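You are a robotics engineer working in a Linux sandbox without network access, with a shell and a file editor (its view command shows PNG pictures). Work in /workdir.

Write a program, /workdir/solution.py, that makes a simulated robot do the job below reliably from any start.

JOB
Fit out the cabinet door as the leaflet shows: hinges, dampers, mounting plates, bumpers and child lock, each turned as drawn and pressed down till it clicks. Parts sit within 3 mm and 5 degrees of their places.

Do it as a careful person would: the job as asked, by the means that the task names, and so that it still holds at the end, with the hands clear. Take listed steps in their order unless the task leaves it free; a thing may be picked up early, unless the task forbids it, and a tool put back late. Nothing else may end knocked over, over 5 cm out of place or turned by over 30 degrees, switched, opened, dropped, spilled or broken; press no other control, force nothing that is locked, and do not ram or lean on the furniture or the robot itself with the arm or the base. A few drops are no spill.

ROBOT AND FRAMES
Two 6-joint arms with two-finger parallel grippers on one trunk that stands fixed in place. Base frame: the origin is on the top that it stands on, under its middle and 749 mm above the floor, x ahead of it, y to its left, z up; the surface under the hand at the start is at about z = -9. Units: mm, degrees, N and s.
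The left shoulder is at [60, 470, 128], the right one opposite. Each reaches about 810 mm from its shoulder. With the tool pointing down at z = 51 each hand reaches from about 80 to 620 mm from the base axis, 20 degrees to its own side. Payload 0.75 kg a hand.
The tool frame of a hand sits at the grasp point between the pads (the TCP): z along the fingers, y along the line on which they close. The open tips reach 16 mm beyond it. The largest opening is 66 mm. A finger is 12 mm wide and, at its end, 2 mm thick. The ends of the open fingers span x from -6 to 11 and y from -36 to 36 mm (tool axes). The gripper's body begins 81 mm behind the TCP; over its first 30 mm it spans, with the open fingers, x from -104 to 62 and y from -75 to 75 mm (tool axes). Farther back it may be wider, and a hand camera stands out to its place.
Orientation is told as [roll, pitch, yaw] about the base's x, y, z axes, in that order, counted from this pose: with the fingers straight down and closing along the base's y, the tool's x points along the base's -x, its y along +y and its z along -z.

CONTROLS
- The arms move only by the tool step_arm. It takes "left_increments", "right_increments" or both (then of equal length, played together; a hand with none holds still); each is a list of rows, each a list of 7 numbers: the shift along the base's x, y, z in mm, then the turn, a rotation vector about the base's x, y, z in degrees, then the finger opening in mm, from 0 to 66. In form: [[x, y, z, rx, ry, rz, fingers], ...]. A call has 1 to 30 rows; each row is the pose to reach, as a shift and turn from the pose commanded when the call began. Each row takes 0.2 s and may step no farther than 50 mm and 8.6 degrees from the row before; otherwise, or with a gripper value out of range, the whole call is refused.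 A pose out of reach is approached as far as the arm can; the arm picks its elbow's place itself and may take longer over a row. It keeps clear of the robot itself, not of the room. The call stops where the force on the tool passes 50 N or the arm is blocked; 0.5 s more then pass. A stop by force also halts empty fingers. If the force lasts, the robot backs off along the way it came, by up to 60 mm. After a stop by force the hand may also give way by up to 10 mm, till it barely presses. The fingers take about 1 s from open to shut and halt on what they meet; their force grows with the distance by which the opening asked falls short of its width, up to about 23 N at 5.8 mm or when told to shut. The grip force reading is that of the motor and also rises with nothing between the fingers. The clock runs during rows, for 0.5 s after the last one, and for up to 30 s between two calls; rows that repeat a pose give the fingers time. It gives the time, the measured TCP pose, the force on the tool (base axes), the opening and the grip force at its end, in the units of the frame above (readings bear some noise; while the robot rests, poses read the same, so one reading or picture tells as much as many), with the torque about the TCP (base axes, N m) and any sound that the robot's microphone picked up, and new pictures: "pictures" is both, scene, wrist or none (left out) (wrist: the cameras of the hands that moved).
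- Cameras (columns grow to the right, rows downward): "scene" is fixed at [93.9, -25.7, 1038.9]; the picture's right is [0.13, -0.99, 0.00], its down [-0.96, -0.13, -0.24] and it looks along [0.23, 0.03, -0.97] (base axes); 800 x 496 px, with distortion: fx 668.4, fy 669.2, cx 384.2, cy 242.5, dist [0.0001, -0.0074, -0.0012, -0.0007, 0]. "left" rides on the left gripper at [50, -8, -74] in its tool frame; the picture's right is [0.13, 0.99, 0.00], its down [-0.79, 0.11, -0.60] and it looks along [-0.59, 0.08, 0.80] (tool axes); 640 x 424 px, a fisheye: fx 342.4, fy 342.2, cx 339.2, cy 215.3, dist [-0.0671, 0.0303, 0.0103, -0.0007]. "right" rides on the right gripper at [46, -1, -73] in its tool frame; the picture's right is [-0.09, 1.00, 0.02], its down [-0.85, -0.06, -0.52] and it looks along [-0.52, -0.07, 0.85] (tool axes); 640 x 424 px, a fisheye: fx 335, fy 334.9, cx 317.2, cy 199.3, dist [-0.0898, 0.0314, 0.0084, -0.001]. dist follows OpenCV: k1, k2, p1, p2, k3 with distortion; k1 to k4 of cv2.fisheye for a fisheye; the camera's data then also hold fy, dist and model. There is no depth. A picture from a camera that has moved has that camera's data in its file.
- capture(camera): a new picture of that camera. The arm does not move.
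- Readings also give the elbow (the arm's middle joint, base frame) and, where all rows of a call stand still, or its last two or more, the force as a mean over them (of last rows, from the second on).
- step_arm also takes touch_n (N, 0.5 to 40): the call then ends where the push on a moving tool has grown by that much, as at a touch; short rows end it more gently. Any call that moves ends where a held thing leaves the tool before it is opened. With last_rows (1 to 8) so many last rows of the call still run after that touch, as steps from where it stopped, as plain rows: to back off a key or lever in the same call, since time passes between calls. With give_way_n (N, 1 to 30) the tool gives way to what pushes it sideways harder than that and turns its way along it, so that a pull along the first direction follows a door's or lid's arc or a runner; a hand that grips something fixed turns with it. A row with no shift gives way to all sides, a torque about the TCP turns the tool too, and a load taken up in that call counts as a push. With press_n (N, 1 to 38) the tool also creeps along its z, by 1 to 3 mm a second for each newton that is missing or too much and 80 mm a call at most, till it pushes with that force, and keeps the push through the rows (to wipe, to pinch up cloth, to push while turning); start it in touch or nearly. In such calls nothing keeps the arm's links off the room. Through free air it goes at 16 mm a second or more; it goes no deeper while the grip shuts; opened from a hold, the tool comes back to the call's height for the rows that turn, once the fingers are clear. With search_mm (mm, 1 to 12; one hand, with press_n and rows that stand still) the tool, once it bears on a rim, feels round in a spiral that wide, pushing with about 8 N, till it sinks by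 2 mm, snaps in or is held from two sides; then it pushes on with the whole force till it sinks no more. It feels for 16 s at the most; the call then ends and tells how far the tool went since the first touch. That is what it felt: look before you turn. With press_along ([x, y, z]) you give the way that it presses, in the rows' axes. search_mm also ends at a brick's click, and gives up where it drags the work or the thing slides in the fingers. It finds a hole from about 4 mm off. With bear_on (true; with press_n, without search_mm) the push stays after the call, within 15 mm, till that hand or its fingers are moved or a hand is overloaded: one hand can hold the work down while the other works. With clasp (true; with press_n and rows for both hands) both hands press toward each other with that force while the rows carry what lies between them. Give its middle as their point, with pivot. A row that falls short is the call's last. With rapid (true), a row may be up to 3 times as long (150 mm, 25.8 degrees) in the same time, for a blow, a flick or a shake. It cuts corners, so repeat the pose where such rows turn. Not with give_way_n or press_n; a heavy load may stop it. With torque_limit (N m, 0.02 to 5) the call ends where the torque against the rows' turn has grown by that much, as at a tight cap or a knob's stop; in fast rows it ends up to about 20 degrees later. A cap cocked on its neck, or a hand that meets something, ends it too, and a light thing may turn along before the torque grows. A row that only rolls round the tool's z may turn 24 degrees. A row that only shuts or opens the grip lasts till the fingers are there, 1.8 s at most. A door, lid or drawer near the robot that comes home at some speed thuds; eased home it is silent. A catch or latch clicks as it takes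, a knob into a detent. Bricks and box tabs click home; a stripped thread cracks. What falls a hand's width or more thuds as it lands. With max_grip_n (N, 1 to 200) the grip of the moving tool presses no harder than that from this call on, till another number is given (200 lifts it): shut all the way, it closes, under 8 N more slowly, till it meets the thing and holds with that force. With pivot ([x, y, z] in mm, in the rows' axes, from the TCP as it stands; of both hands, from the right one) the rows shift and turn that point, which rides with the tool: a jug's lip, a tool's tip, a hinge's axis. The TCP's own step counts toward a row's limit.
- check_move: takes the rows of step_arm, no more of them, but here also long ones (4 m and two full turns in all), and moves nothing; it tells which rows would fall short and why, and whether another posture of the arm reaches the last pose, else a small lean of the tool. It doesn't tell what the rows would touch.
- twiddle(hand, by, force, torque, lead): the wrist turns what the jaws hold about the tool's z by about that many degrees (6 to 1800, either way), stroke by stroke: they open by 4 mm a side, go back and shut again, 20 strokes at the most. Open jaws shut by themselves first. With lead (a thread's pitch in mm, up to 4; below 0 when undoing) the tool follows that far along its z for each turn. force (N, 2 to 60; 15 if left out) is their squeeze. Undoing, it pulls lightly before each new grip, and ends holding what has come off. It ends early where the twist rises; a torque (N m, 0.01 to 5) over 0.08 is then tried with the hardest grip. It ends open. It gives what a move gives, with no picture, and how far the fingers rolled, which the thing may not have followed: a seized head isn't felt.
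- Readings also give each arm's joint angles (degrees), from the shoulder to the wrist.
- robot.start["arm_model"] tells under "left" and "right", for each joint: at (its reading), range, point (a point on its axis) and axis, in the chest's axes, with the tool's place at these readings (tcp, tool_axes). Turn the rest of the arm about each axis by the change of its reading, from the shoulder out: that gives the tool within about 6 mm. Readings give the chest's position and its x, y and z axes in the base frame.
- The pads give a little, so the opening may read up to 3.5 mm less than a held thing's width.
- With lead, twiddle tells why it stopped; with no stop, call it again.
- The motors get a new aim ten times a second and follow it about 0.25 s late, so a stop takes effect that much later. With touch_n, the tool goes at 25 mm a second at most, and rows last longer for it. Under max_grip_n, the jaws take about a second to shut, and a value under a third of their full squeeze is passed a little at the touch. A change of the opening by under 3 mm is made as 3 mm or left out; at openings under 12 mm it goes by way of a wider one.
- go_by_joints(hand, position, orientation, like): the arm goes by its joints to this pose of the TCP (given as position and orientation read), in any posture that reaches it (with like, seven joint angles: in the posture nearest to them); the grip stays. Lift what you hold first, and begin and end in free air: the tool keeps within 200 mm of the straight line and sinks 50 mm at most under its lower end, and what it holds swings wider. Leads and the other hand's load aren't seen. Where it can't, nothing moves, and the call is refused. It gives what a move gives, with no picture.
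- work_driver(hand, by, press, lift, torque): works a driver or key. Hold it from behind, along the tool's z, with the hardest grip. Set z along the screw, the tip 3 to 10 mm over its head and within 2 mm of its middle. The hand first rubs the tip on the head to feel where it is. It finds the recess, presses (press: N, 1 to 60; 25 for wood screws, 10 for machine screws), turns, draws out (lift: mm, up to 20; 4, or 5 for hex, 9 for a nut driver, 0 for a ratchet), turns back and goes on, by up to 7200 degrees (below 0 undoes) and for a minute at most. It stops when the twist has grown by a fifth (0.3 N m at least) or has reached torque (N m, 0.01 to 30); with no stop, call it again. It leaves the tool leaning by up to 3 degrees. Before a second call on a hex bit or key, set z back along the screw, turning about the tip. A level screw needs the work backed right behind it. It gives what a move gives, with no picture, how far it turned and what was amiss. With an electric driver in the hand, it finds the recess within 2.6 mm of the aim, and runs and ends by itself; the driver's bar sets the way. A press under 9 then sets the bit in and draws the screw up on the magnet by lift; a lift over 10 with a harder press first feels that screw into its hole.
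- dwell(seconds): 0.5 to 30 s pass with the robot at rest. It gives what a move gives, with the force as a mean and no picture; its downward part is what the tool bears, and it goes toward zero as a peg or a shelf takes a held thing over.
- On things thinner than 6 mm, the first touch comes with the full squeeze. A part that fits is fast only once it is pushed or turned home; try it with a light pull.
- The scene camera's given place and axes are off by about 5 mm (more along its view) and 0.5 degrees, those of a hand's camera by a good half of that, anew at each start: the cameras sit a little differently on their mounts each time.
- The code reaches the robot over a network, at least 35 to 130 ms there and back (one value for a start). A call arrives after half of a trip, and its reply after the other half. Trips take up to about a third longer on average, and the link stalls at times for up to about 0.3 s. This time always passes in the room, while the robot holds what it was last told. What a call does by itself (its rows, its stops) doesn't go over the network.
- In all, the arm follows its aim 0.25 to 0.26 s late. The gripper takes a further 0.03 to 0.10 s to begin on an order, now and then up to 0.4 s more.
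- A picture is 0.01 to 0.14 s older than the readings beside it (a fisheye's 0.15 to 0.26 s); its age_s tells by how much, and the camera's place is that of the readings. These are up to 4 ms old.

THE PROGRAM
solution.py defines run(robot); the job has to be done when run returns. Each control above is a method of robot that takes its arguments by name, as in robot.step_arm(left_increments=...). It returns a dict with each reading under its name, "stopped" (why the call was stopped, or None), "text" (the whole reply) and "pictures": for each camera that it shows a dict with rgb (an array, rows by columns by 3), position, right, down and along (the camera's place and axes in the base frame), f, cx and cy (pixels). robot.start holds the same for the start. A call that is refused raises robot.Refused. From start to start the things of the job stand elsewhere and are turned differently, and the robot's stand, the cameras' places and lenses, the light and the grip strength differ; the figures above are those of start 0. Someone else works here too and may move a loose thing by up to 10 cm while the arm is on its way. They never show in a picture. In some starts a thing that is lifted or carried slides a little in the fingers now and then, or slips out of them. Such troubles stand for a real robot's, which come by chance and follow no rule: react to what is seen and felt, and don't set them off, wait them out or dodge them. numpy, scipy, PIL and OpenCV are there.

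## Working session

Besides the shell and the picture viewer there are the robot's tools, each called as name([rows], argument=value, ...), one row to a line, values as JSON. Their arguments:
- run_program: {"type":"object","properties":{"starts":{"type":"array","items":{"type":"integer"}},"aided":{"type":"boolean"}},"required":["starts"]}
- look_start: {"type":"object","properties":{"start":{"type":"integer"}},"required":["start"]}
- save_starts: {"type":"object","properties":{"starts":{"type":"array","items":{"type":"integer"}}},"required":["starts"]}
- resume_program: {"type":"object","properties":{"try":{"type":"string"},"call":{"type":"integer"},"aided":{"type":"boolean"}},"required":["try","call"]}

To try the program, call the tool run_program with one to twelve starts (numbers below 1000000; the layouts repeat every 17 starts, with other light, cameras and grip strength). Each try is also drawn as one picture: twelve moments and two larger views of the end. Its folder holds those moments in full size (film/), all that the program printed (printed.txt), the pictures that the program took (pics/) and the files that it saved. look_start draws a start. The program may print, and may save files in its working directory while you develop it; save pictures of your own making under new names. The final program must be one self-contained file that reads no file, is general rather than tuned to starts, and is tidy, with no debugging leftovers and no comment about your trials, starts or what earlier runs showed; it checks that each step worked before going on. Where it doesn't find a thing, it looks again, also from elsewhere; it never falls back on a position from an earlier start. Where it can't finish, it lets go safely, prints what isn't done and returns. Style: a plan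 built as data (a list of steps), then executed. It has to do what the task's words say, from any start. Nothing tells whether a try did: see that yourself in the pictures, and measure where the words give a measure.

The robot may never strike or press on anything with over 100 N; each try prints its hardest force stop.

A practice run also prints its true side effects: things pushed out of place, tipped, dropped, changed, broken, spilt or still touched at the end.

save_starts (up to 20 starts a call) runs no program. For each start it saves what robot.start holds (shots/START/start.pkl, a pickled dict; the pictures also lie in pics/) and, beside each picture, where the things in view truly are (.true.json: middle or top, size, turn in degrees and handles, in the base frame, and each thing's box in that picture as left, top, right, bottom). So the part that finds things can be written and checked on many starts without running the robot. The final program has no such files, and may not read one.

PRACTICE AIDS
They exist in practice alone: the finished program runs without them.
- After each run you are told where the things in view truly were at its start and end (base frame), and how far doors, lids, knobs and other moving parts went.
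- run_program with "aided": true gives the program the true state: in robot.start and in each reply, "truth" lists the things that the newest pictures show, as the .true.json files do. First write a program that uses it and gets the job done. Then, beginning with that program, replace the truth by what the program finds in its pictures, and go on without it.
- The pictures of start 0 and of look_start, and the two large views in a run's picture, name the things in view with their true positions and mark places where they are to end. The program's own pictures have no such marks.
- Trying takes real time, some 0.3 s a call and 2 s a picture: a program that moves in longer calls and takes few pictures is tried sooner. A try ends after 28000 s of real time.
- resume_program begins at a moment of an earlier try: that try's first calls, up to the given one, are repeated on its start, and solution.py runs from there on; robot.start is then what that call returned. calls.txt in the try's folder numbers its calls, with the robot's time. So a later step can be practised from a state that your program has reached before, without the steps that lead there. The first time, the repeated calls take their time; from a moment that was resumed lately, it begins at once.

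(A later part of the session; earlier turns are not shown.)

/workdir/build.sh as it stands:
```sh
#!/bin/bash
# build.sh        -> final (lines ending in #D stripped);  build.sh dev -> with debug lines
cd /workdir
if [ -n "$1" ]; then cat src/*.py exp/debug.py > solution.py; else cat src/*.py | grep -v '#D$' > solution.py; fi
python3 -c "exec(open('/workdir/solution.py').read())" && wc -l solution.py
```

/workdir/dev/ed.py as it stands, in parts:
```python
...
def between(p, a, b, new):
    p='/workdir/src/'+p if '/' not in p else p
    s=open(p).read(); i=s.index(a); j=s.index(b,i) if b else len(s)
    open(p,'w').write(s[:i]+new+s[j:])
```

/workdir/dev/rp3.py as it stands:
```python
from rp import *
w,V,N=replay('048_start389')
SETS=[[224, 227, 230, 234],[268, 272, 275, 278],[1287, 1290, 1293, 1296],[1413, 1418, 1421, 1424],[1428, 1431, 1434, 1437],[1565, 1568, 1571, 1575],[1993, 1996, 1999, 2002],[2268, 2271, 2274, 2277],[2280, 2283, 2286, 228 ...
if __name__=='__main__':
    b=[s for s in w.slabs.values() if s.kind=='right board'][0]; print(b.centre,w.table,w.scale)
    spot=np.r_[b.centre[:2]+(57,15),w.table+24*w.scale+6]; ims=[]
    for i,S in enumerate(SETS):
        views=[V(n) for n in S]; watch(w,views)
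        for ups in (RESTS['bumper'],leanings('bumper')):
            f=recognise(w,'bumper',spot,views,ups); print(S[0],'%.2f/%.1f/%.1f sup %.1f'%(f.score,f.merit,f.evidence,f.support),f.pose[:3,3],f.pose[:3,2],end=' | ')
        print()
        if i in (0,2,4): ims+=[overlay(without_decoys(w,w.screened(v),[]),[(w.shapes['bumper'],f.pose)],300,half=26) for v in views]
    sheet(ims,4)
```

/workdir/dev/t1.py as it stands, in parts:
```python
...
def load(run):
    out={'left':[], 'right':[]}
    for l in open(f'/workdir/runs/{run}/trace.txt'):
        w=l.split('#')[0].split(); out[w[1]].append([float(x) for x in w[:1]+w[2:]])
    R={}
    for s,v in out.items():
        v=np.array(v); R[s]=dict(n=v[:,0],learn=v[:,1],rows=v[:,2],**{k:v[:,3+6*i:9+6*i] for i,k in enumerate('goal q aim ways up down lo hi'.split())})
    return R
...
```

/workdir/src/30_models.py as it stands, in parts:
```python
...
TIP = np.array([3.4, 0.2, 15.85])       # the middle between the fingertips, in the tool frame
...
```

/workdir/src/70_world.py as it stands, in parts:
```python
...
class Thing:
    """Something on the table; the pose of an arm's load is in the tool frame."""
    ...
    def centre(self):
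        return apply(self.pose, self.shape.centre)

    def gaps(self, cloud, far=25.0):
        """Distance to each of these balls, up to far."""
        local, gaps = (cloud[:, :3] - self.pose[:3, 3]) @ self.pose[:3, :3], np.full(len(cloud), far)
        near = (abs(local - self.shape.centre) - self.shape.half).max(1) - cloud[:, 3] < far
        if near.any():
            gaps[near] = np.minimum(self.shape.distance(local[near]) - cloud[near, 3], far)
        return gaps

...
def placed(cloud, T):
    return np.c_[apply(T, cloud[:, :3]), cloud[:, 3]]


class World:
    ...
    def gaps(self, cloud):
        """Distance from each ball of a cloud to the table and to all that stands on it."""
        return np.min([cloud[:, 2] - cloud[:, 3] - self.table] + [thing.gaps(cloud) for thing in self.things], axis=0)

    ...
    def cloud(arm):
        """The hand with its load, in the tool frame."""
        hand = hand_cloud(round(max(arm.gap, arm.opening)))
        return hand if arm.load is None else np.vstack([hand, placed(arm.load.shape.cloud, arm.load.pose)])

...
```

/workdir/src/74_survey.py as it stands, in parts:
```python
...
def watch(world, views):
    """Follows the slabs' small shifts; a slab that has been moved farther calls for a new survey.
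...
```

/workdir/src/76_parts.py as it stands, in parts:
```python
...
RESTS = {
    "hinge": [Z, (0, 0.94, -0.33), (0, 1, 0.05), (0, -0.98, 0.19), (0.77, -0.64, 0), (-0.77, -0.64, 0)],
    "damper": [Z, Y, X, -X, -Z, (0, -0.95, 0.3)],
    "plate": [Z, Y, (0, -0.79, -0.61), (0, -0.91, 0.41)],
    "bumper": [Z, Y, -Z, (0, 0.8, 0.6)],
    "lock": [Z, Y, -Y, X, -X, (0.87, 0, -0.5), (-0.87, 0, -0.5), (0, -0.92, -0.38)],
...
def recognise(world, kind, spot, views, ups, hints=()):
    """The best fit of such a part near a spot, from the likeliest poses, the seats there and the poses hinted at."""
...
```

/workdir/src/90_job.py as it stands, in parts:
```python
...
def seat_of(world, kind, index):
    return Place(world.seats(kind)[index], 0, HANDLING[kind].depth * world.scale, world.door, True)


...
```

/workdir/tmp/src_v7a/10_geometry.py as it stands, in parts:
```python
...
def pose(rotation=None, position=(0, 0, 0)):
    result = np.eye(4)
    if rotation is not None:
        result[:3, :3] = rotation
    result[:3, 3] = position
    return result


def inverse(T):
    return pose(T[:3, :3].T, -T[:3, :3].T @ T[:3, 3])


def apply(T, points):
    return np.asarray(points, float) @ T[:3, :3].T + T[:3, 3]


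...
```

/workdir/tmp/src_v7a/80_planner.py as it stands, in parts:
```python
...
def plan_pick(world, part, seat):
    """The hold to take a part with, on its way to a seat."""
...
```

```bash
cd /workdir/dev && export OMP_NUM_THREADS=1 OPENBLAS_NUM_THREADS=1; cat > e46.py <<'EOF'
from ed import *
between('76_parts.py','def plausible(','def recognise(','''def burial(world, cloud):
    """How deep each point lies inside the things; a hole may be undercut out to the square around it."""
    depths = [world.table - cloud[:, 2]]
    for thing in world.things:
        local = apply(inverse(thing.pose), cloud[:, :3])
        beyond = [(abs(local - hole.centre) - np.ptp(hole.points, axis=0) / 2).max(1) for hole in thing.shape.holes]
        depths.append(np.min([-thing.gaps(cloud), *beyond], axis=0))
    return np.max(depths, axis=0)


def plausible(world, shape, T):
    """Whether a part so placed rests on something and is inside nothing."""
    centres = np.array([(*solid.centre, 0) for solid in shape.solids])
    edges, cores = (burial(world, placed(cloud, T)) for cloud in (shape.cloud, centres))
    return edges.max() > -2.5 and np.mean(edges > 2) < 0.08 and np.mean(cores > 0.5) < 0.3 + 0.4 / len(cores)


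''')
EOF
python e46.py && time python rp3.py
```

```text
[ 348.74 -240.13   11.75] -8.544809883050839 1.0681476759259552
224 0.57/11.2/12.8 sup 27.8 [ 405.17 -225.43   13.45] [ 0.12 -0.99 -0.05] | 224 0.57/11.2/12.8 sup 27.8 [ 405.17 -225.43   13.45] [ 0.12 -0.99 -0.05] | 
268 0.54/9.9/12.7 sup 27.4 [ 405.5  -225.39   13.16] [ 0.09 -0.99 -0.08] | 268 0.54/9.9/12.7 sup 27.4 [ 405.5  -225.39   13.16] [ 0.09 -0.99 -0.08] | 
1287 0.59/13.2/16.3 sup 31.8 [ 405.18 -225.39   13.29] [ 0.11 -0.99 -0.04] | 1287 0.59/13.2/16.3 sup 31.8 [ 405.18 -225.39   13.29] [ 0.11 -0.99 -0.04] | 
1413 0.57/10.6/13.9 sup 26.7 [ 405.46 -225.4    12.66] [ 0.12 -0.99 -0.02] | 1413 0.55/10.4/14.3 sup 27.3 [ 405.42 -225.5    12.52] [ 0.13 -0.99 -0.  ] | 
1428 0.54/9.9/12.6 sup 27.1 [ 405.33 -225.61   13.11] [ 0.14 -0.99 -0.05] | 1428 0.54/9.7/12.2 sup 27.0 [ 405.36 -225.57   13.16] [ 0.12 -0.99 -0.05] | 
1565 0.53/9.5/12.5 sup 26.9 [ 405.35 -225.39   13.37] [ 0.12 -0.99 -0.07] | 1565 0.53/9.5/12.5 sup 26.9 [ 405.35 -225.39   13.37] [ 0.12 -0.99 -0.07] | 
1993 0.55/9.9/11.1 sup 26.6 [ 404.92 -225.6    13.21] [ 0.15 -0.99 -0.03] | 1993 0.55/9.9/11.1 sup 26.6 [ 404.92 -225.6    13.21] [ 0.15 -0.99 -0.03] | 
2268 0.54/10.4/13.8 sup 28.2 [ 404.98 -225.57   13.2 ] [ 0.13 -0.99 -0.07] | 2268 0.54/10.0/13.2 sup 27.8 [ 404.93 -225.6    13.2 ] [ 0.14 -0.99 -0.07] | 
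2280 0.52/8.9/10.4 sup 26.0 [ 404.88 -225.59   13.17] [ 0.16 -0.99 -0.03] | 2280 0.52/8.9/10.4 sup 26.0 [ 404.88 -225.59   13.17] [ 0.16 -0.99 -0.03] | 
2697 0.57/10.8/13.6 sup 26.9 [ 405.2  -225.6    12.91] [ 0.1  -0.99 -0.01] | 2697 0.57/10.7/13.6 sup 27.2 [ 405.25 -225.67   12.73] [ 0.11 -0.99  0.  ] | 
2973 0.53/9.3/11.1 sup 25.9 [ 404.91 -225.65   13.24] [ 0.13 -0.99 -0.03] | 2973 0.53/9.3/11.1 sup 25.9 [ 404.91 -225.65   13.24] [ 0.13 -0.99 -0.03] | 
4216 0.55/10.4/14.1 sup 28.0 [ 405.17 -225.37   13.2 ] [ 0.13 -0.99 -0.04] | 4216 0.55/10.4/14.1 sup 28.0 [ 405.17 -225.37   13.2 ] [ 0.13 -0.99 -0.04] | 
4354 0.56/9.9/11.9 sup 25.6 [ 405.27 -225.58   13.01] [ 0.1  -1.   -0.02] | 4354 0.56/9.9/11.9 sup 25.6 [ 405.27 -225.58   13.01] [ 0.1  -1.   -0.02] | 
4366 0.53/9.2/11.7 sup 26.5 [ 405.24 -225.4    13.29] [ 0.09 -0.99 -0.04] | 4366 0.53/9.2/11.7 sup 26.5 [ 405.24 -225.4    13.29] [ 0.09 -0.99 -0.04] | 
real	0m23.072s
user	0m23.019s
sys	0m0.080s
```

View /workdir/tmp/m.png

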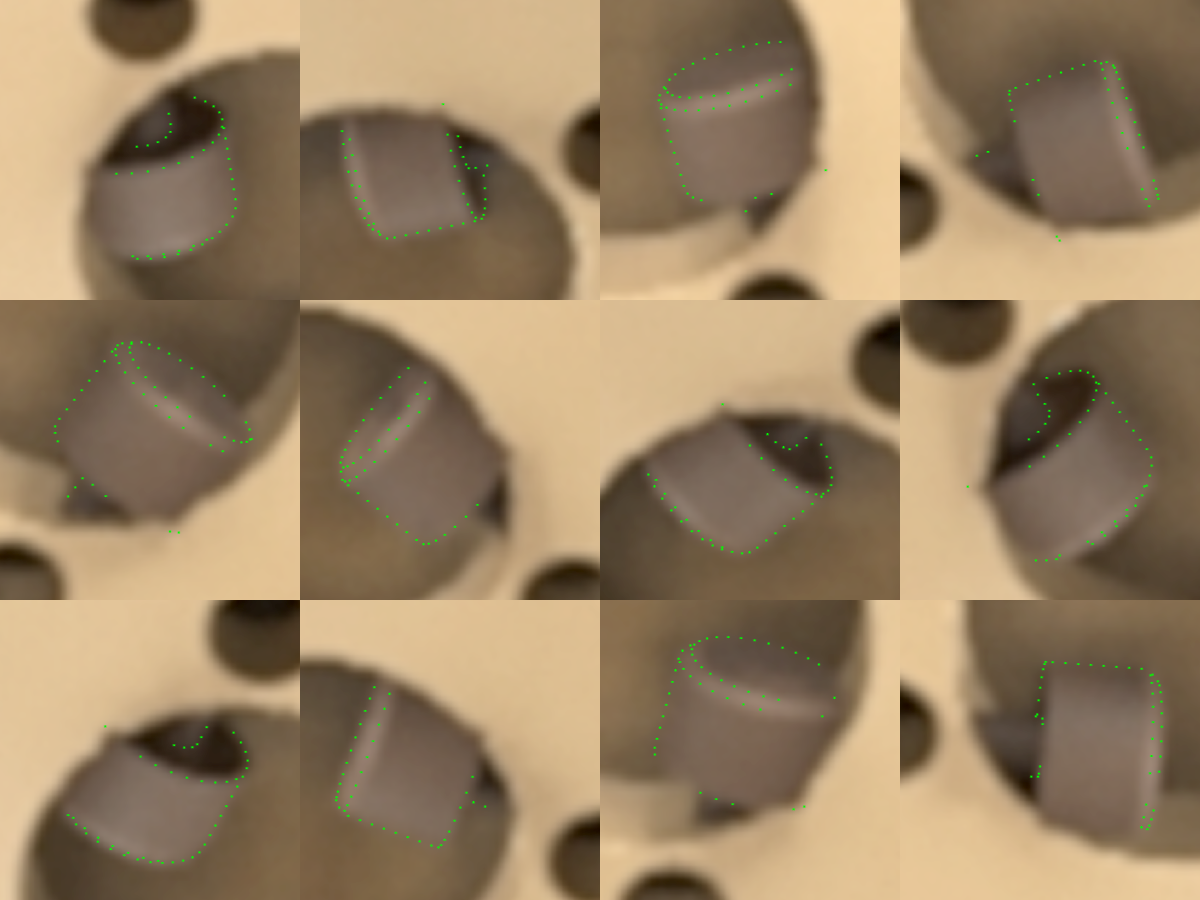

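```bash
cd /workdir/dev && export OMP_NUM_THREADS=1 OPENBLAS_NUM_THREADS=1; cat > rp4.py <<'EOF'
from rp3 import *
b=[s for s in w.slabs.values() if s.kind=='right board'][0]
spot=np.r_[b.centre[:2]+(57,15),w.table+24*w.scale+6]
for S in SETS[:7]:
    views=[V(n) for n in S]; watch(w,views); DBG['notes'].clear()
    f=recognise(w,'bumper',spot,views,RESTS['bumper']); p=Thing('bumper',w.shapes['bumper'],f.pose); w.parts=[p]
    t=time.time()
    try:
        h=plan_pick(w,p,seat_of(w,'bumper',1)); T=h.place.pose@h.grasp.pose
        print('   tip',apply(T,TIP)-p.centre,'over board',apply(T,TIP)[2]-w.table-24*w.scale,'closing',T[:3,1],'z',T[:3,2],h.grasp.width,h.opening,round(time.time()-t))
    except Trouble as e: print(e)
    w.parts=[]
EOF
time python rp4.py
```

```text
 plan R15 (405,-225)up+0+1+0 t30v o4 c5.3 > (343,20)up+0+1+0 t9v o7 c0.3 | R15 t49v o7 c2.1 > SEAT t39^ o7 c1.0 
   tip [ 0.03 -4.08 -1.07] over board -4.736125329346201 closing [-0.87 -0.13  0.47] z [-0.49  0.16 -0.86] 14.740437927778181 23.74043792777818 29
 plan R15 (405,-225)up+0-1+0 t27 o4 c5.1 > (343,20)up+0-1+0 t0 o7 c0.3 | R15 t50v o7 c2.1 > SEAT t39^ o7 c1.0 
   tip [-0.09 -4.22 -1.21] over board -5.184406426049641 closing [ 0.88  0.12 -0.46] z [-0.47  0.03 -0.88] 14.740437927778181 23.74043792777818 27
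 plan R~16 (405,-225)up+0+1+0 t29v o4 c3.4 > (341,20)up+0+1+0 t3 o7 c2.2 | R15 t49v o7 c2.1 > SEAT t39^ o7 c1.0 
   tip [ 0.57 -6.22  2.61] over board -1.2102001487943568 closing [ 0.77 -0.49 -0.41] z [-0.5  -0.06 -0.87] 15.771892336124438 24.771892336124438 26
 plan R~16 (405,-225)up+0+1+0 t21 o4 c3.3 > (344,22)up+0+1+0 t19 o7 c2.5 | R15 t49v o7 c2.2 > SEAT t39^ o7 c1.0 
   tip [ 2.66 -1.91  2.38] over board -2.0629458162855663 closing [-0.8   0.46  0.37] z [-0.32  0.19 -0.93] 16.046784210790065 25.046784210790065 35
 plan R~16 (405,-225)up+0+1+0 t21 o4 c3.0 > (344,20)up+0+1+0 t17 o7 c2.5 | R15 t49v o7 c2.2 > SEAT t39^ o7 c1.0 
   tip [ 2.72 -1.95  2.35] over board -1.6587078591570261 closing [-0.8   0.46  0.37] z [-0.32  0.19 -0.93] 15.953289282610058 24.953289282610058 31
 plan R~16 (405,-225)up-1+1+0 t23 o4 c3.0 > (341,20)up+0+1+0 t18v o7 c2.6 | R15 t49v o7 c2.1 > SEAT t39^ o7 c1.0 
   tip [ 2.72 -2.16  2.21] over board -1.5406711097626982 closing [-0.78  0.48  0.4 ] z [-0.33  0.23 -0.91] 15.944955510960426 24.944955510960426 31
 plan R~10 (404,-225)up+0+1+0 t5 o7 c3.1 > (343,20)up+0+1+0 t18v o7 c2.5 | R15 t49v o7 c2.1 > SEAT t39^ o7 c1.0 
   tip [ 3.95 -3.53  6.08] over board 2.185360310770541 closing [-0.26  0.96  0.03] z [ 0.08  0.05 -1.  ] 9.85552283177094 23.85552283177094 32
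real	3m38.005s
user	3m37.801s
sys	0m0.188s
```

save_starts(starts=[1000,1001,1002,1003,1004,1005,1006,1007,1008,1009,1010,1011,1012,1013,1014,1015,1016,1017,1018,1019])

```text
shots/1000: start.pkl, pics/000_scene.true.json, pics/000_right.true.json, pics/000_left.true.json
shots/1001: start.pkl, pics/000_scene.true.json, pics/000_right.true.json, pics/000_left.true.json
shots/1002: start.pkl, pics/000_scene.true.json, pics/000_right.true.json, pics/000_left.true.json
shots/1003: start.pkl, pics/000_scene.true.json, pics/000_right.true.json, pics/000_left.true.json
shots/1004: start.pkl, pics/000_scene.true.json, pics/000_right.true.json, pics/000_left.true.json
shots/1005: start.pkl, pics/000_scene.true.json, pics/000_right.true.json, pics/000_left.true.json
shots/1006: start.pkl, pics/000_scene.true.json, pics/000_right.true.json, pics/000_left.true.json
shots/1007: start.pkl, pics/000_scene.true.json, pics/000_right.true.json, pics/000_left.true.json
shots/1008: start.pkl, pics/000_scene.true.json, pics/000_right.true.json, pics/000_left.true.json
shots/1009: start.pkl, pics/000_scene.true.json, pics/000_right.true.json, pics/000_left.true.json
shots/1010: start.pkl, pics/000_scene.true.json, pics/000_right.true.json, pics/000_left.true.json
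shots/1011: start.pkl, pics/000_scene.true.json, pics/000_right.true.json, pics/000_left.true.json
shots/1012: start.pkl, pics/000_scene.true.json, pics/000_right.true.json, pics/000_left.true.json
shots/1013: start.pkl, pics/000_scene.true.json, pics/000_right.true.json, pics/000_left.true.json
shots/1014: start.pkl, pics/000_scene.true.json, pics/000_right.true.json, pics/000_left.true.json
shots/1015: start.pkl, pics/000_scene.true.json, pics/000_right.true.json, pics/000_left.true.json
shots/1016: start.pkl, pics/000_scene.true.json, pics/000_right.true.json, pics/000_left.true.json
shots/1017: start.pkl, pics/000_scene.true.json, pics/000_right.true.json, pics/000_left.true.json
shots/1018: start.pkl, pics/000_scene.true.json, pics/000_right.true.json, pics/000_left.true.json
shots/1019: start.pkl, pics/000_scene.true.json, pics/000_right.true.json, pics/000_left.true.json
```

```bash
cd /workdir; ls shots | tr '\n' ' '; python - <<'EOF'
import json
for t in json.load(open('/workdir/shots/389/pics/000_scene.true.json'))[:20] if isinstance(json.load(open('/workdir/shots/389/pics/000_scene.true.json')),list) else [json.load(open('/workdir/shots/389/pics/000_scene.true.json'))]: print(str(t)[:260])
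EOF
```

```text
0 1 10 1000 1001 1002 1003 1004 1005 1006 1007 1008 1009 1010 1011 1012 1013 1014 1015 1016 1017 1018 1019 11 12 13 14 15 16 17 18 19 2 20 21 24 3 31 34 35 370 381 383 388 389 4 5 6 7 8 9 {'time_s': 0.0, 'things': [{'name': 'bored cabinet door', 'centre': [341.0, 24.0, 3.0], 'size': [320.0, 246.0, 22.0], 'yaw': -85.0, 'tilt': 0, 'foot_top_z': [-9.0, 14.0], 'box': [303, 142, 470, 285]}, {'name': 'cup hinge', 'centre': [375.0, 290.0, 46.0], 'size
```

```bash
cd /workdir && cat > dev/scan.py <<'EOF'
import json, glob, re, numpy as np, sys, os
def things(st):
    T={}
    for f in glob.glob(f'/workdir/shots/{st}/pics/*.true.json'):
        for t in json.load(open(f))['things']:
            if 'centre' in t: T[t['name'],tuple(t['centre'])]=t
    return list(T.values())
def local(s,p):
    a=np.radians(s['yaw']); d=np.subtract(p,s['centre'])[:2]; return np.array([np.cos(a)*d[0]+np.sin(a)*d[1],-np.sin(a)*d[0]+np.cos(a)*d[1]])
for st in sorted((int(os.path.basename(d)) for d in glob.glob('/workdir/shots/*')),key=lambda s:(s%17,s)):
    if st<int(sys.argv[1]): continue
    T=things(st); S=[t for t in T if 'board' in t['name'] or 'bored' in t['name']]; P=[t for t in T if t not in S and 'leaflet' not in t['name']]
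    table=min(t['foot_top_z'][0] for t in S); out=[]
    for p in P:
        k=p['name'].split()[-1]; c=np.array(p['centre']); fl=[]
        for s in S:
            l=local(s,c); e=(abs(l)-np.array(s['size'][:2])/2).max(); top=s['foot_top_z'][1]-(12 if 'board' in s['name'] and s['size'][2]>30 else 0)
            if e<0 and p['foot_top_z'][0]<top-6 and (p['tilt']>15 or k=='bumper' or 'bored' in s['name']): fl.append('INHOLE%s'%l.round())
            elif e<0 and 'bored' in s['name']: fl.append('ondoor%s'%l.round())
            elif 0<=e<{'bumper':10,'damper':14}.get(k,18): fl.append('edge%d'%e)
        for y in (470,-470):
            if np.hypot(c[0]-60,c[1]-y)<175: fl.append('FOOT%d'%np.hypot(c[0]-60,c[1]-y))
        if c[0]>540: fl.append('far')
        if np.hypot(*c[:2])<170: fl.append('POST')
        for q in P:
            if q is not p and k in('bumper','damper') and np.linalg.norm((c-q['centre'])[:2])<26: fl.append('by '+q['name'].split()[-1])
        if fl: out.append('%s%s t%d %s'%(k,c.astype(int),p['tilt'],','.join(fl)))
    print(st%17,st,'n%d'%len(P),' | '.join(out))
EOF
python dev/scan.py 300
```

```text
0 1003 n9 bumper[317 461  -2] t92 edge9 | bumper[ 331 -342   -2] t92 edge9
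1 1004 n9 
2 1005 n9 bumper[227 225  15] t0 INHOLE[ 51. -76.] | bumper[ 213 -247   15] t0 INHOLE[-51. -76.]
3 1006 n9 bumper[236 276  18] t0 INHOLE[ 51. -77.] | bumper[ 216 -136    1] t92 edge8 | lock[ 174 -370    7] t90 FOOT151
4 1007 n9 bumper[199 220  17] t0 INHOLE[ 48. -73.] | bumper[ 241 -232   17] t0 INHOLE[-48. -73.]
5 1008 n9 damper[420 214   4] t90 edge13
6 1009 n9 
7 381 n9 hinge[249 419  14] t86 edge15 | damper[355 199  24] t90 ondoor[-145.   23.] | bumper[ 438 -113   -1] t180 edge8
7 1010 n9 hinge[249 401  16] t86 INHOLE[-94. -50.] | bumper[ 458 -107   -3] t66 edge9
8 1011 n9 bumper[ 346 -172   16] t58 INHOLE[-52.  -6.]
9 383 n9 damper[219 421   2] t90 FOOT166 | bumper[225 234  -2] t92 edge8
9 1012 n9 damper[218 421   2] t90 FOOT165 | bumper[225 234  -2] t92 edge8
10 1013 n9 
11 1014 n9 bumper[229 272  16] t0 INHOLE[ 51. -76.]
12 1015 n9 bumper[ 332 -126    1] t92 edge7
13 370 n9 bumper[ 309 -298    5] t92 edge9
13 1016 n9 bumper[ 309 -298    5] t92 edge9
14 388 n9 hinge[442 283  23] t85 edge1 | lock[ 141 -323   12] t90 FOOT167
14 1000 n9 hinge[443 282  23] t82 edge3 | lock[ 143 -318   12] t90 FOOT173
14 1017 n9 hinge[445 278  22] t84 edge6
15 389 n9 hinge[ 474 -173   16] t85 edge12 | bumper[ 406 -222   12] t92 INHOLE[-10.  58.]
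15 1001 n9 hinge[ 473 -174   16] t85 edge11 | bumper[ 405 -222   12] t92 INHOLE[-10.  57.]
15 1018 n9 hinge[ 473 -173   16] t85 edge11 | bumper[ 407 -222   12] t92 INHOLE[-10.  59.]
16 1002 n9 
16 1019 n9 
```

```bash
cd /workdir; ./build.sh dev
```

```text
2472 solution.py
```

run_program(starts=[389,1001,1018,1010,1011,1000])

```text
start 389: the program ran to its end; ended at 2396 s after 1589 calls; force stops 0; side effects: none; picture: runs/051_start389/film.png
truly, at the start (base frame, mm): bored cabinet door middle [341.0, 24.0, 3.0], turned -85.0 degrees; cup hinge middle [375.0, 290.0, 46.0], turned -87.0 degrees; cup hinge middle [474.0, -173.0, 16.0], turned -137.0 degrees; hinge damper middle [403.0, 403.0, 3.0], turned -107.0 degrees; hinge damper middle [264.0, -363.0, 3.0], turned -125.0 degrees; mounting plate middle [296.0, 351.0, 45.0], turned 80.0 degrees; mounting plate middle [346.0, -300.0, 45.0], turned 108.0 degrees; door bumper middle [444.0, 216.0, -1.0], turned -148.0 degrees; door bumper middle [406.0, -222.0, 12.0], turned -83.0 degrees; child lock middle [272.0, -286.0, 33.0], turned -85.0 degrees; first hinge board middle [303.0, 287.0, 11.0], turned -87.0 degrees; second hinge board middle [349.0, -237.0, 11.0], turned -85.0 degrees
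truly, at the end (base frame, mm): bored cabinet door middle [341.0, 24.0, 3.0], turned -85.0 degrees; cup hinge middle [433.0, 128.0, 43.0], turned -85.0 degrees; cup hinge middle [449.0, -63.0, 43.0], turned -85.0 degrees; hinge damper middle [421.0, 127.0, 22.0], turned -85.0 degrees; hinge damper middle [437.0, -64.0, 22.0], turned -86.0 degrees; mounting plate middle [460.0, 131.0, 65.0], turned -85.0 degrees; mounting plate middle [476.0, -61.0, 65.0], turned -85.0 degrees; door bumper middle [225.0, 156.0, 14.0], turned -99.0 degrees; door bumper middle [248.0, -125.0, 14.0], turned -31.0 degrees; child lock middle [250.0, 17.0, 30.0], turned -85.0 degrees; first hinge board middle [303.0, 287.0, 11.0], turned -87.0 degrees; second hinge board middle [347.0, -236.0, 11.0], turned -85.0 degrees
fit the second hinge: the hinge has slid in the fingers
fit the second hinge: the hinge has slid in the fingers
fit the second hinge: the hinge has slid in the fingers
fit the second mounting plate: the plate has slid in the fingers
The door is fitted out.

start 1001: the program ran to its end; ended at 2225 s after 1540 calls; force stops 0; side effects: none; picture: runs/051_start1001/film.png
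truly, at the start (base frame, mm): bored cabinet door middle [341.0, 24.0, 3.0], turned -85.0 degrees; cup hinge middle [375.0, 290.0, 46.0], turned -87.0 degrees; cup hinge middle [473.0, -174.0, 16.0], turned -135.0 degrees; hinge damper middle [403.0, 403.0, 3.0], turned -107.0 degrees; hinge damper middle [264.0, -363.0, 3.0], turned -125.0 degrees; mounting plate middle [296.0, 351.0, 45.0], turned 80.0 degrees; mounting plate middle [346.0, -300.0, 45.0], turned 108.0 degrees; door bumper middle [445.0, 216.0, -1.0], turned -148.0 degrees; door bumper middle [405.0, -222.0, 12.0], turned -83.0 degrees; child lock middle [272.0, -286.0, 33.0], turned -85.0 degrees; second hinge board middle [349.0, -237.0, 11.0], turned -85.0 degrees; first hinge board middle [303.0, 286.0, 11.0], turned -87.0 degrees
truly, at the end (base frame, mm): bored cabinet door middle [340.0, 24.0, 3.0], turned -85.0 degrees; cup hinge middle [432.0, 128.0, 43.0], turned -85.0 degrees; cup hinge middle [448.0, -64.0, 43.0], turned -85.0 degrees; hinge damper middle [421.0, 127.0, 22.0], turned -85.0 degrees; hinge damper middle [437.0, -65.0, 22.0], turned -85.0 degrees; mounting plate middle [459.0, 130.0, 65.0], turned -85.0 degrees; mounting plate middle [475.0, -61.0, 65.0], turned -83.0 degrees; door bumper middle [224.0, 156.0, 14.0], turned 150.0 degrees; door bumper middle [247.0, -126.0, 14.0], turned -174.0 degrees; child lock middle [250.0, 16.0, 30.0], turned -85.0 degrees; first hinge board middle [303.0, 287.0, 11.0], turned -87.0 degrees; second hinge board middle [346.0, -237.0, 11.0], turned -85.0 degrees
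fit the first bumper: the bumper does not go in
fit the child lock: the lock has slid in the fingers
The door is fitted out.

start 1018: the program ran to its end; ended at 2161 s after 1376 calls; force stops 0; side effects: none; picture: runs/051_start1018/film.png
truly, at the start (base frame, mm): bored cabinet door middle [341.0, 24.0, 3.0], turned -85.0 degrees; cup hinge middle [375.0, 290.0, 46.0], turned -87.0 degrees; cup hinge middle [473.0, -173.0, 16.0], turned -136.0 degrees; hinge damper middle [403.0, 403.0, 3.0], turned -107.0 degrees; hinge damper middle [264.0, -363.0, 3.0], turned -125.0 degrees; mounting plate middle [296.0, 351.0, 45.0], turned 80.0 degrees; mounting plate middle [346.0, -300.0, 45.0], turned 108.0 degrees; door bumper middle [444.0, 216.0, -1.0], turned -148.0 degrees; door bumper middle [407.0, -222.0, 12.0], turned -5.0 degrees; child lock middle [272.0, -286.0, 33.0], turned -85.0 degrees; second hinge board middle [349.0, -237.0, 11.0], turned -85.0 degrees; first hinge board middle [303.0, 287.0, 11.0], turned -87.0 degrees; door leaflet middle [616.0, 30.0, 120.0], turned -85.0 degrees
truly, at the end (base frame, mm): bored cabinet door middle [341.0, 24.0, 3.0], turned -85.0 degrees; cup hinge middle [433.0, 128.0, 43.0], turned -84.0 degrees; cup hinge middle [449.0, -63.0, 43.0], turned -84.0 degrees; hinge damper middle [421.0, 127.0, 22.0], turned -85.0 degrees; hinge damper middle [437.0, -65.0, 22.0], turned -85.0 degrees; mounting plate middle [459.0, 131.0, 65.0], turned -85.0 degrees; mounting plate middle [475.0, -61.0, 65.0], turned -85.0 degrees; door bumper middle [225.0, 156.0, 14.0], turned -137.0 degrees; door bumper middle [248.0, -125.0, 14.0], turned -69.0 degrees; child lock middle [250.0, 16.0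, 30.0], turned -85.0 degrees; first hinge board middle [303.0, 287.0, 11.0], turned -87.0 degrees; second hinge board middle [348.0, -237.0, 11.0], turned -85.0 degrees
The door is fitted out.

start 1010: the program ran to its end; ended at 2177 s after 1493 calls; force stops 0; side effects: none; picture: runs/051_start1010/film.png
truly, at the start (base frame, mm): bored cabinet door middle [345.0, 53.0, 2.0], turned -85.0 degrees; cup hinge middle [249.0, 401.0, 16.0], turned -23.0 degrees; cup hinge middle [449.0, -217.0, 45.0], turned -83.0 degrees; hinge damper middle [388.0, 249.0, 30.0], turned 127.0 degrees; hinge damper middle [366.0, -174.0, 22.0], turned 174.0 degrees; mounting plate middle [308.0, 354.0, 44.0], turned -85.0 degrees; mounting plate middle [383.0, -245.0, 44.0], turned 106.0 degrees; door bumper middle [440.0, 272.0, -2.0], turned -165.0 degrees; door bumper middle [458.0, -107.0, -3.0], turned -103.0 degrees; child lock middle [304.0, -279.0, 32.0], turned -83.0 degrees; second hinge board middle [378.0, -226.0, 10.0], turned -83.0 degrees; door leaflet middle [616.0, 60.0, 115.0], turned -86.0 degrees; first hinge board middle [307.0, 312.0, 10.0], turned -85.0 degrees
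truly, at the end (base frame, mm): bored cabinet door middle [345.0, 53.0, 2.0], turned -85.0 degrees; cup hinge middle [436.0, 157.0, 42.0], turned -85.0 degrees; cup hinge middle [453.0, -34.0, 42.0], turned -85.0 degrees; hinge damper middle [425.0, 156.0, 21.0], turned -86.0 degrees; hinge damper middle [442.0, -35.0, 21.0], turned -85.0 degrees; mounting plate middle [463.0, 160.0, 64.0], turned -85.0 degrees; mounting plate middle [480.0, -32.0, 64.0], turned -85.0 degrees; door bumper middle [229.0, 184.0, 13.0], turned -98.0 degrees; door bumper middle [253.0, -96.0, 13.0], turned -121.0 degrees; child lock middle [255.0, 45.0, 29.0], turned -84.0 degrees; first hinge board middle [307.0, 312.0, 10.0], turned -85.0 degrees; second hinge board middle [378.0, -226.0, 10.0], turned -83.0 degrees
The door is fitted out.

start 1011: the program ran to its end; ended at 1783 s after 1203 calls; force stops 0; side effects: none; picture: runs/051_start1011/film.png
truly, at the start (base frame, mm): bored cabinet door middle [377.0, 76.0, 4.0], turned -179.0 degrees; cup hinge middle [396.0, 374.0, 48.0], turned -89.0 degrees; cup hinge middle [417.0, -232.0, 48.0], turned -96.0 degrees; hinge damper middle [463.0, 349.0, 5.0], turned -2.0 degrees; hinge damper middle [321.0, -367.0, 5.0], turned -10.0 degrees; mounting plate middle [349.0, 409.0, 46.0], turned 72.0 degrees; mounting plate middle [360.0, -245.0, 46.0], turned 69.0 degrees; door bumper middle [361.0, 220.0, 1.0], turned 74.0 degrees; door bumper middle [346.0, -172.0, 16.0], turned -173.0 degrees; child lock middle [288.0, -336.0, 7.0], turned -126.0 degrees; second hinge board middle [347.0, -224.0, 12.0], turned -96.0 degrees; door leaflet middle [644.0, 11.0, 117.0], turned -90.0 degrees; first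 hinge board middle [325.0, 373.0, 12.0], turned -89.0 degrees
truly, at the end (base frame, mm): bored cabinet door middle [377.0, 74.0, 4.0], turned -178.0 degrees; cup hinge middle [285.0, -28.0, 45.0], turned -178.0 degrees; cup hinge middle [475.0, -23.0, 45.0], turned -178.0 degrees; hinge damper middle [475.0, -11.0, 24.0], turned -178.0 degrees; hinge damper middle [284.0, -17.0, 24.0], turned -179.0 degrees; mounting plate middle [476.0, -49.0, 66.0], turned -178.0 degrees; mounting plate middle [285.0, -55.0, 66.0], turned -178.0 degrees; door bumper middle [513.0, 182.0, 16.0], turned 107.0 degrees; door bumper middle [234.0, 173.0, 16.0], turned -166.0 degrees; child lock middle [374.0, 164.0, 31.0], turned -178.0 degrees; first hinge board middle [325.0, 373.0, 12.0], turned -89.0 degrees; second hinge board middle [346.0, -224.0, 12.0], turned -96.0 degrees
fit the first hinge: the right arm stopped: it does not get where it should
fit the second bumper: the bumper has slid in the fingers
fit the child lock: the right arm stopped: it does not get where it should
The door is fitted out.

start 1000: the program ran to its end; ended at 2178 s after 1516 calls; force stops 0; side effects: none; picture: runs/051_start1000/film.png
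truly, at the start (base frame, mm): bored cabinet door middle [292.0, 43.0, 9.0], turned -10.0 degrees; cup hinge middle [443.0, 282.0, 23.0], turned -152.0 degrees; cup hinge middle [394.0, -339.0, 10.0], turned 128.0 degrees; hinge damper middle [400.0, 290.0, 28.0], turned 0.0 degrees; hinge damper middle [236.0, -113.0, 12.0], turned -128.0 degrees; mounting plate middle [300.0, 331.0, 49.0], turned 155.0 degrees; mounting plate middle [309.0, -275.0, 49.0], turned 92.0 degrees; door bumper middle [243.0, 360.0, 6.0], turned -170.0 degrees; door bumper middle [158.0, -274.0, 6.0], turned -160.0 degrees; child lock middle [143.0, -318.0, 12.0], turned -92.0 degrees; first hinge board middle [355.0, 314.0, 17.0], turned -21.0 degrees; second hinge board middle [281.0, -240.0, 17.0], turned -83.0 degrees
truly, at the end (base frame, mm): bored cabinet door middle [292.0, 42.0, 9.0], turned -10.0 degrees; cup hinge middle [218.0, 151.0, 48.0], turned -10.0 degrees; cup hinge middle [397.0, 121.0, 48.0], turned -9.0 degrees; hinge damper middle [395.0, 110.0, 28.0], turned -10.0 degrees; hinge damper middle [216.0, 140.0, 28.0], turned -9.0 degrees; mounting plate middle [401.0, 146.0, 68.0], turned -9.0 degrees; door bumper middle [406.0, -77.0, 20.0], turned -76.0 degrees; door bumper middle [144.0, -33.0, 20.0], turned -38.0 degrees; child lock middle [278.0, -42.0, 35.0], turned -9.0 degrees; first hinge board middle [355.0, 314.0, 17.0], turned -21.0 degrees; second hinge board middle [281.0, -240.0, 17.0], turned -83.0 degrees
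fit the first damper: the damper is not where it was
The door is fitted out.
```

```bash
cd /workdir; for s in 389 1001 1018; do echo "== $s"; sed -n '/second bumper/,/child lock/p' runs/051_start$s/log.txt | head -12 | cut -c1-210; done; echo; sed -n '/first bumper/,/second bumper/p' runs/051_start1001/log.txt | cut -c1-190
```

```text
== 389
2006 1349 ===== fit the second bumper 
2030 1363 examine [ 405. -225.   13.] bumper 4 1 0.53/9/11 up [ 0.  1. -0.] off [ 0.  -0.4 -0.   1.  -0.6  1.2] {d 0.84/140 0.6 r 0.76/380 0.8}
2030 1363 plan R~16 (405,-225)up+0+1+0 t22 o4 c3.2 > (344,20)up+0+1+0 t21 o7 c2.6 | R15 t49v o7 c2.2 > SEAT t40^ o7 c1.0 
2069 1370 pick 0.43/2 [ 0.4 -0.   0.  -0.1 -0.  -0.2] {d 0.85/44 0.4 r 0.84/79 0.7 d 0.84/32 0.7 r 0.70/58 0.8}
2078 1379   at [ 1.3  1.5  0.6 -0.1  0.8 -0.1] [-1.4 -0.2 -1.1] 
2079 1380   shut [ 1.2  0.8  0.6  0.1  0.7 -0.1] [4.3 1.5 0.2] gap 14.0/16.0 
2083 1383 load 0.73/10 [ 1.5  0.  -1.6 -1.6  0.4 -0.3] gap 14.0 {still 0.26/-2}
2083 1383 release R~15  > (344,20)up+0+1+0 t22 o7 c2.6 | R15 t49v o7 c2.2 > SEAT t40^ o7 c1.0 
2091 1386 load 0.63/7  gap 14.0 {d 0.81/125 0.9 l 0.79/45 1.1 still 0.63/7}
2094 1389 load 0.60/7  gap 14.0 {d 0.81/112 0.5 l 0.70/24 0.8 still 0.60/7}
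2101 1396   down [ 0.3 -0.  -1. ] [-0.5 -1.7  6.5] clicks 0 
2136 1415 examine [344.  20.  15.] bumper 4 1 0.57/25/33 up [ 0.  1. -0.] off [-1.1  1.2  1.3  1.4  0.6  0. ] {d 0.85/722 0.3 l 0.66/41 0.7 r 0.80/57 1.1}
== 1001
1818 1279 ===== fit the second bumper 
1842 1294 examine [ 405. -227.   13.] bumper 4 1 0.63/16/19 up [-0.1  1.  -0.1] off [-0.1  0.4 -0.1  1.8 -1.2 -3.5] {d 0.83/133 1.3 r 0.73/339 1.0}
1842 1294 plan R15 (405,-225)up+0-1+0 t19 o7 c5.1 > (342,20)up+0-1+0 t0 o7 c0.3 | R15 t50v o7 c2.3 > SEAT t40^ o7 c1.0 
1885 1301 pick 0.58/7 [ 0.2  0.7 -0.  -0.1 -0.   0.4] {r 0.74/67 0.4 r 0.60/37 0.7}
1893 1308   at [-0.3 -0.2 -0.6 -0.   0.1  0.1] [1.3 0.1 3. ] 
1895 1309   shut [-0.6 -1.2 -1.1  0.3 -0.1  0.3] [-1.3 -2.6  4.9] gap 13.0/14.7 
1898 1312 load 0.67/13  gap 13.0 {still 0.67/13}
1898 1312 release R14  > (342,20)up+0-1+0 t0 o7 c0.3 | R15 t50v o7 c2.3 > SEAT t40^ o7 c1.0 
1914 1317 load 0.60/10  gap 12.7 {d 0.90/157 0.3 l 0.76/16 0.9 r 0.90/32 3.2 still 0.60/10}
1917 1320 load 0.65/11 [ 1.1  0.1 -2.6  0.1  1.  -0.3] gap 12.7 {d 0.81/99 0.3 still 0.48/5}
1924 1327   down [ 0.   0.7 -1. ] [1.4 0.8 4.7] clicks 0 
1960 1346 examine [342.  21.  15.] bumper 4 1 0.59/26/33 up [ 0.1  1.  -0. ] off [   3.7   -1.4   -0.     1.6   -3.3 -176.8] {d 0.88/686 0.5 l 0.74/54 1.3 r 0.80/64 0.3}
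== 1018
1747 1120 ===== fit the second bumper 
1776 1136 examine [ 407. -225.   14.] bumper 4 1 0.70/18/20 up [ 0.  1. -0.] off [-0.  -0.3  0.2 -0.8  0.2  2.2] {d 0.88/168 0.5 r 0.77/372 0.8}
1776 1136 plan R15 (406,-225)up+0-1+0 t30v o5 c5.9 > (344,20)up+0-1+0 t9v o7 c0.3 | R15 t50v o7 c2.3 > SEAT t39^ o7 c1.0 
1819 1144 pick 0.54/5 [ 0.3  0.1  0.  -0.1 -0.   0.2] {d 0.76/43 1.3 l 0.59/12 3.0 r 0.80/73 1.0 d 0.64/18 0.4 l 0.55/7 1.0 r 0.71/60 1.3}
1828 1151   at [-0.4  0.3 -0.9  0.1  0.   0. ] [5.7 1.8 6.1] 
1830 1152   shut [-0.3  1.8 -1.2 -0.2  0.   0. ] [ 1.6 -0.3  5.2] gap 12.4/14.7 
1833 1155 load hidden 21 21 
1833 1155 release R13  > (344,20)up+0-1+0 t9v o7 c0.3 | R15 t50v o7 c2.2 > SEAT t39^ o7 c1.0 
1842 1159 load hidden 21 21 {d 0.84/120 1.2 l 0.72/14 1.0}
1846 1162 load hidden 21 21 {d 0.88/126 0.7 l 0.74/15 0.6}
1852 1168   down [0.2 1.  2.1] [-1.4 -2.6  5.7] clicks 0 
1883 1186 examine [344.  21.  18.] bumper 4 1 0.65/34/41 up [ 0.  1. -0.] off [  -6.5    1.8    0.3   -2.    -1.7 -177.5] {d 0.84/708 0.7 l 0.71/31 0.5 r 0.84/57 1.3}

1500 1019 ===== fit the first bumper 
1527 1034 examine [449. 212.  -1.] bumper 4 1 0.58/25/30 up [-0.  1. -0.] off [-0.2 -0.3  0.2 -0.3  0.3 -3.1] {d 0.82/241 0.9 l 0.79/209 1.5 r 0.71/20 0.5}
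1527 1034 plan L15 (449,212)up+0-1+0 t18^ o4 c1.7 > (342,20)up+0-1+0 t19^ o7 c0.8 | L15 t50v o7 c2.2 > SEAT t40^ o7 c1.0 
1539 1040 pick 0.55/7 [ 0.3  0.2  0.  -0.   0.  -0.8] {d 0.88/20 1.6 l 0.75/61 1.5 d 0.83/20 1.7 l 0.74/44 1.8}
1546 1047   at [ 0.  -0.1  0.5  0.  -0.1  0.1] [ 1.7 -1.   2.4] 
1548 1048   shut [0.2 0.1 0.5 0.  0.  0.1] [-1.3 -0.2  1.7] gap 13.2/14.7 
1551 1051 load 0.73/12 [-0.2  0.  -0.1 -0.2 -0.7  0.4] gap 13.2 {still 0.67/10}
1551 1051 release L14  > (342,18)up+0-1+0 t19^ o7 c0.8 | L15 t50v o7 c2.2 > SEAT t40^ o7 c1.0 
1558 1054 load 0.63/9  gap 13.2 {d 0.81/121 2.7 l 0.70/20 1.3 r 0.79/18 0.9 still 0.63/9}
1561 1057 load 0.66/10  gap 13.2 {d 0.79/103 0.4 still 0.66/10}
1568 1064   down [-0.   0.1 -0.3] [ 6.4 -8.4 10.1] clicks 0 
1591 1080 examine [342.  18.  16.] bumper 4 1 0.61/27/33 up [-0.1  1.  -0.1] off [  0.5  -0.5   0.1  -0.2   4.8 176.3] {d 0.88/678 0.4 l 0.71/50 0.5 r 0.81/69 0.7}
1591 1080 plan L15 (342,18)up+0+1+0 t42v o7 c2.2 > SEAT t49^ o7 c2.3 
1608 1088 pick 0.66/10 [ 0.1 -0.   0.   0.   0.  -0.2] {d 0.91/101 0.3 l 0.57/8 0.3 r 0.86/32 0.5 d 0.85/144 0.5 r 0.77/18 0.4}
1616 1095   at [ 0.9  0.4  0.5 -0.   0.  -0.1] [-1.1  1.8  1.7] 
1617 1096   shut [ 0.2  0.1  0.8  0.1 -0.2 -0. ] [-0.8 -2.   2.9] gap 13.2/14.7 
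1621 1099 load 0.69/9 [ 0.6  0.  -0.4 -0.  -1.  -0.2] gap 13.2 {still 0.50/4}
1621 1099 release L14  > SEAT t48^ o7 c1.9 
1631 1103 load 0.56/5  gap 13.2 {d 0.88/62 0.4 l 0.81/60 0.8 still 0.56/5}
1634 1106 load 0.50/4  gap 13.2 {d 0.88/67 0.5 l 0.70/36 0.7 still 0.50/4}
1641 1114   gauge [ 1.   0.6 -0.8] sight -0.95 [-0.9 -1.4  8. ] 
1649 1122   tap [0. 0.] [-0.6 -0.4 -1. ] [-0.1  0.1 -0.1] [-0.4 -0.8  9.7] 
1656 1129   tap [0.2 0.2] [ 0.5  0.3 -0.6] [0.1 0.1 0.3] [-0.5 -2.2  5.7] 
1663 1136   tap [-0.5  0.8] [-0.6  0.3 -0.8] [ 0.1  0.2 -0.3] [0.  0.6 6.1] 
1670 1143   tap [ 0.5 -0.8] [ 0.7 -1.6  0.4] [0.2 0.2 0.2] [-1.2  1.6  7.7] 
1672 1146 load 0.61/7  gap 13.4 {still 0.61/7}
1678 1152   tap [ 0.8 -0.5] [ 1.4 -1.   0.1] [-0.1  0.4 -0.3] [-0.4  0.9  8.9] 
1685 1159   tap [0.  1.2] [ 0.3  0.5 -0.7] [0.1 0.2 0.1] [-1.7 -0.2  6.5] 
1693 1166   tap [ 0. -1.] [ 0.5 -1.7  0.1] [-0.   0.5 -0.1] [0.4 0.5 9.8] 
1700 1173   tap [-0.5  1.5] [-0.3  1.7  0.2] [-0.   0.4  0.1] [-0.7 -3.  10.6] 
1702 1176 load 0.61/7  gap 13.4 {still 0.61/7}
1708 1182   tap [ 0.  -0.8] [ 0.1 -0.8 -0.5] [-0.3  0.2  0.1] [-1.   1.   9.3] 
1715 1189   tap [1.5 0.5] [1.3 1.4 0.3] [-0.2  0.4 -0.1] [-0.6  1.8  9.6] 
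1722 1196   tap [-1.5  0.5] [-1.6  0.5 -0. ] [-0.3  0.1  0. ] [-0.4  0.4 10.3] 
1728 1203   tap [-1.2 -1.2] [-2.4 -1.6  0.3] [-0.  0. -0.] [ 0.2 -0.1  8.4] 
1730 1206 load 0.71/9  gap 13.4 {still 0.71/9}
1730 1206 TROUBLE the bumper does not go in 
1732 1208 load 0.72/10  gap 13.4 {still 0.72/10}
1732 1208 release L14  > SEAT t48^ o7 c2.5 
1740 1211 load 0.67/9  gap 13.4 {d 0.90/119 0.9 l 0.85/51 1.0 still 0.67/9}
1745 1215 load 0.61/7  gap 13.4 {d 0.86/65 0.4 l 0.78/45 0.6 still 0.61/7}
1752 1223   gauge [-0.1 -1.7  0.1] sight -0.95 [-1.   2.2  8.4] 
1760 1231   tap [0. 0.] [ 1.1 -0.8 -0.9] [-0.5 -0.   0.2] [-4.6  6.  12.5] 
1767 1238   tap [-0.2  0. ] [ 0.4 -0.1 -2.4] [-0.2 -0.   0.1] [ 0.9 -2.   2.9] 
1771 1243   down [0.6 0.  1.4] [ 1.1  3.2 15.3] clicks 0 {3:5.9(0.1,-0.2) 3:4.3(0.6,-0.1) 3:3.3(0.4,-0.1) 7:2.4(0.4,0.1) 7:1.4(0.4,-0.1)}
1795 1259 examine [228. 153.  16.] bumper 4 1 0.81/37/35 up [0. 0. 1.] off [ -0.1   0.3  -0.5   0.1  -0.8 -49.6] {d 0.89/400 0.7 l 0.79/206 0.9 r 0.73/22 0.3}
1814 1277 press left tilt 0 [0.1 0.7 0.5] [ 0.6  1.3 28.2] clicks 1 {d 0.85/99 0.7 l 0.84/42 0.3 d 0.89/78 0.9 l 0.80/37 0.9 2:1.7 6:1.7 10:1.6 14:1.6 18:1.5 22:1.4(0.3,0.3) <heard: snap> 26
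1818 1279 ===== fit the second bumper 
```

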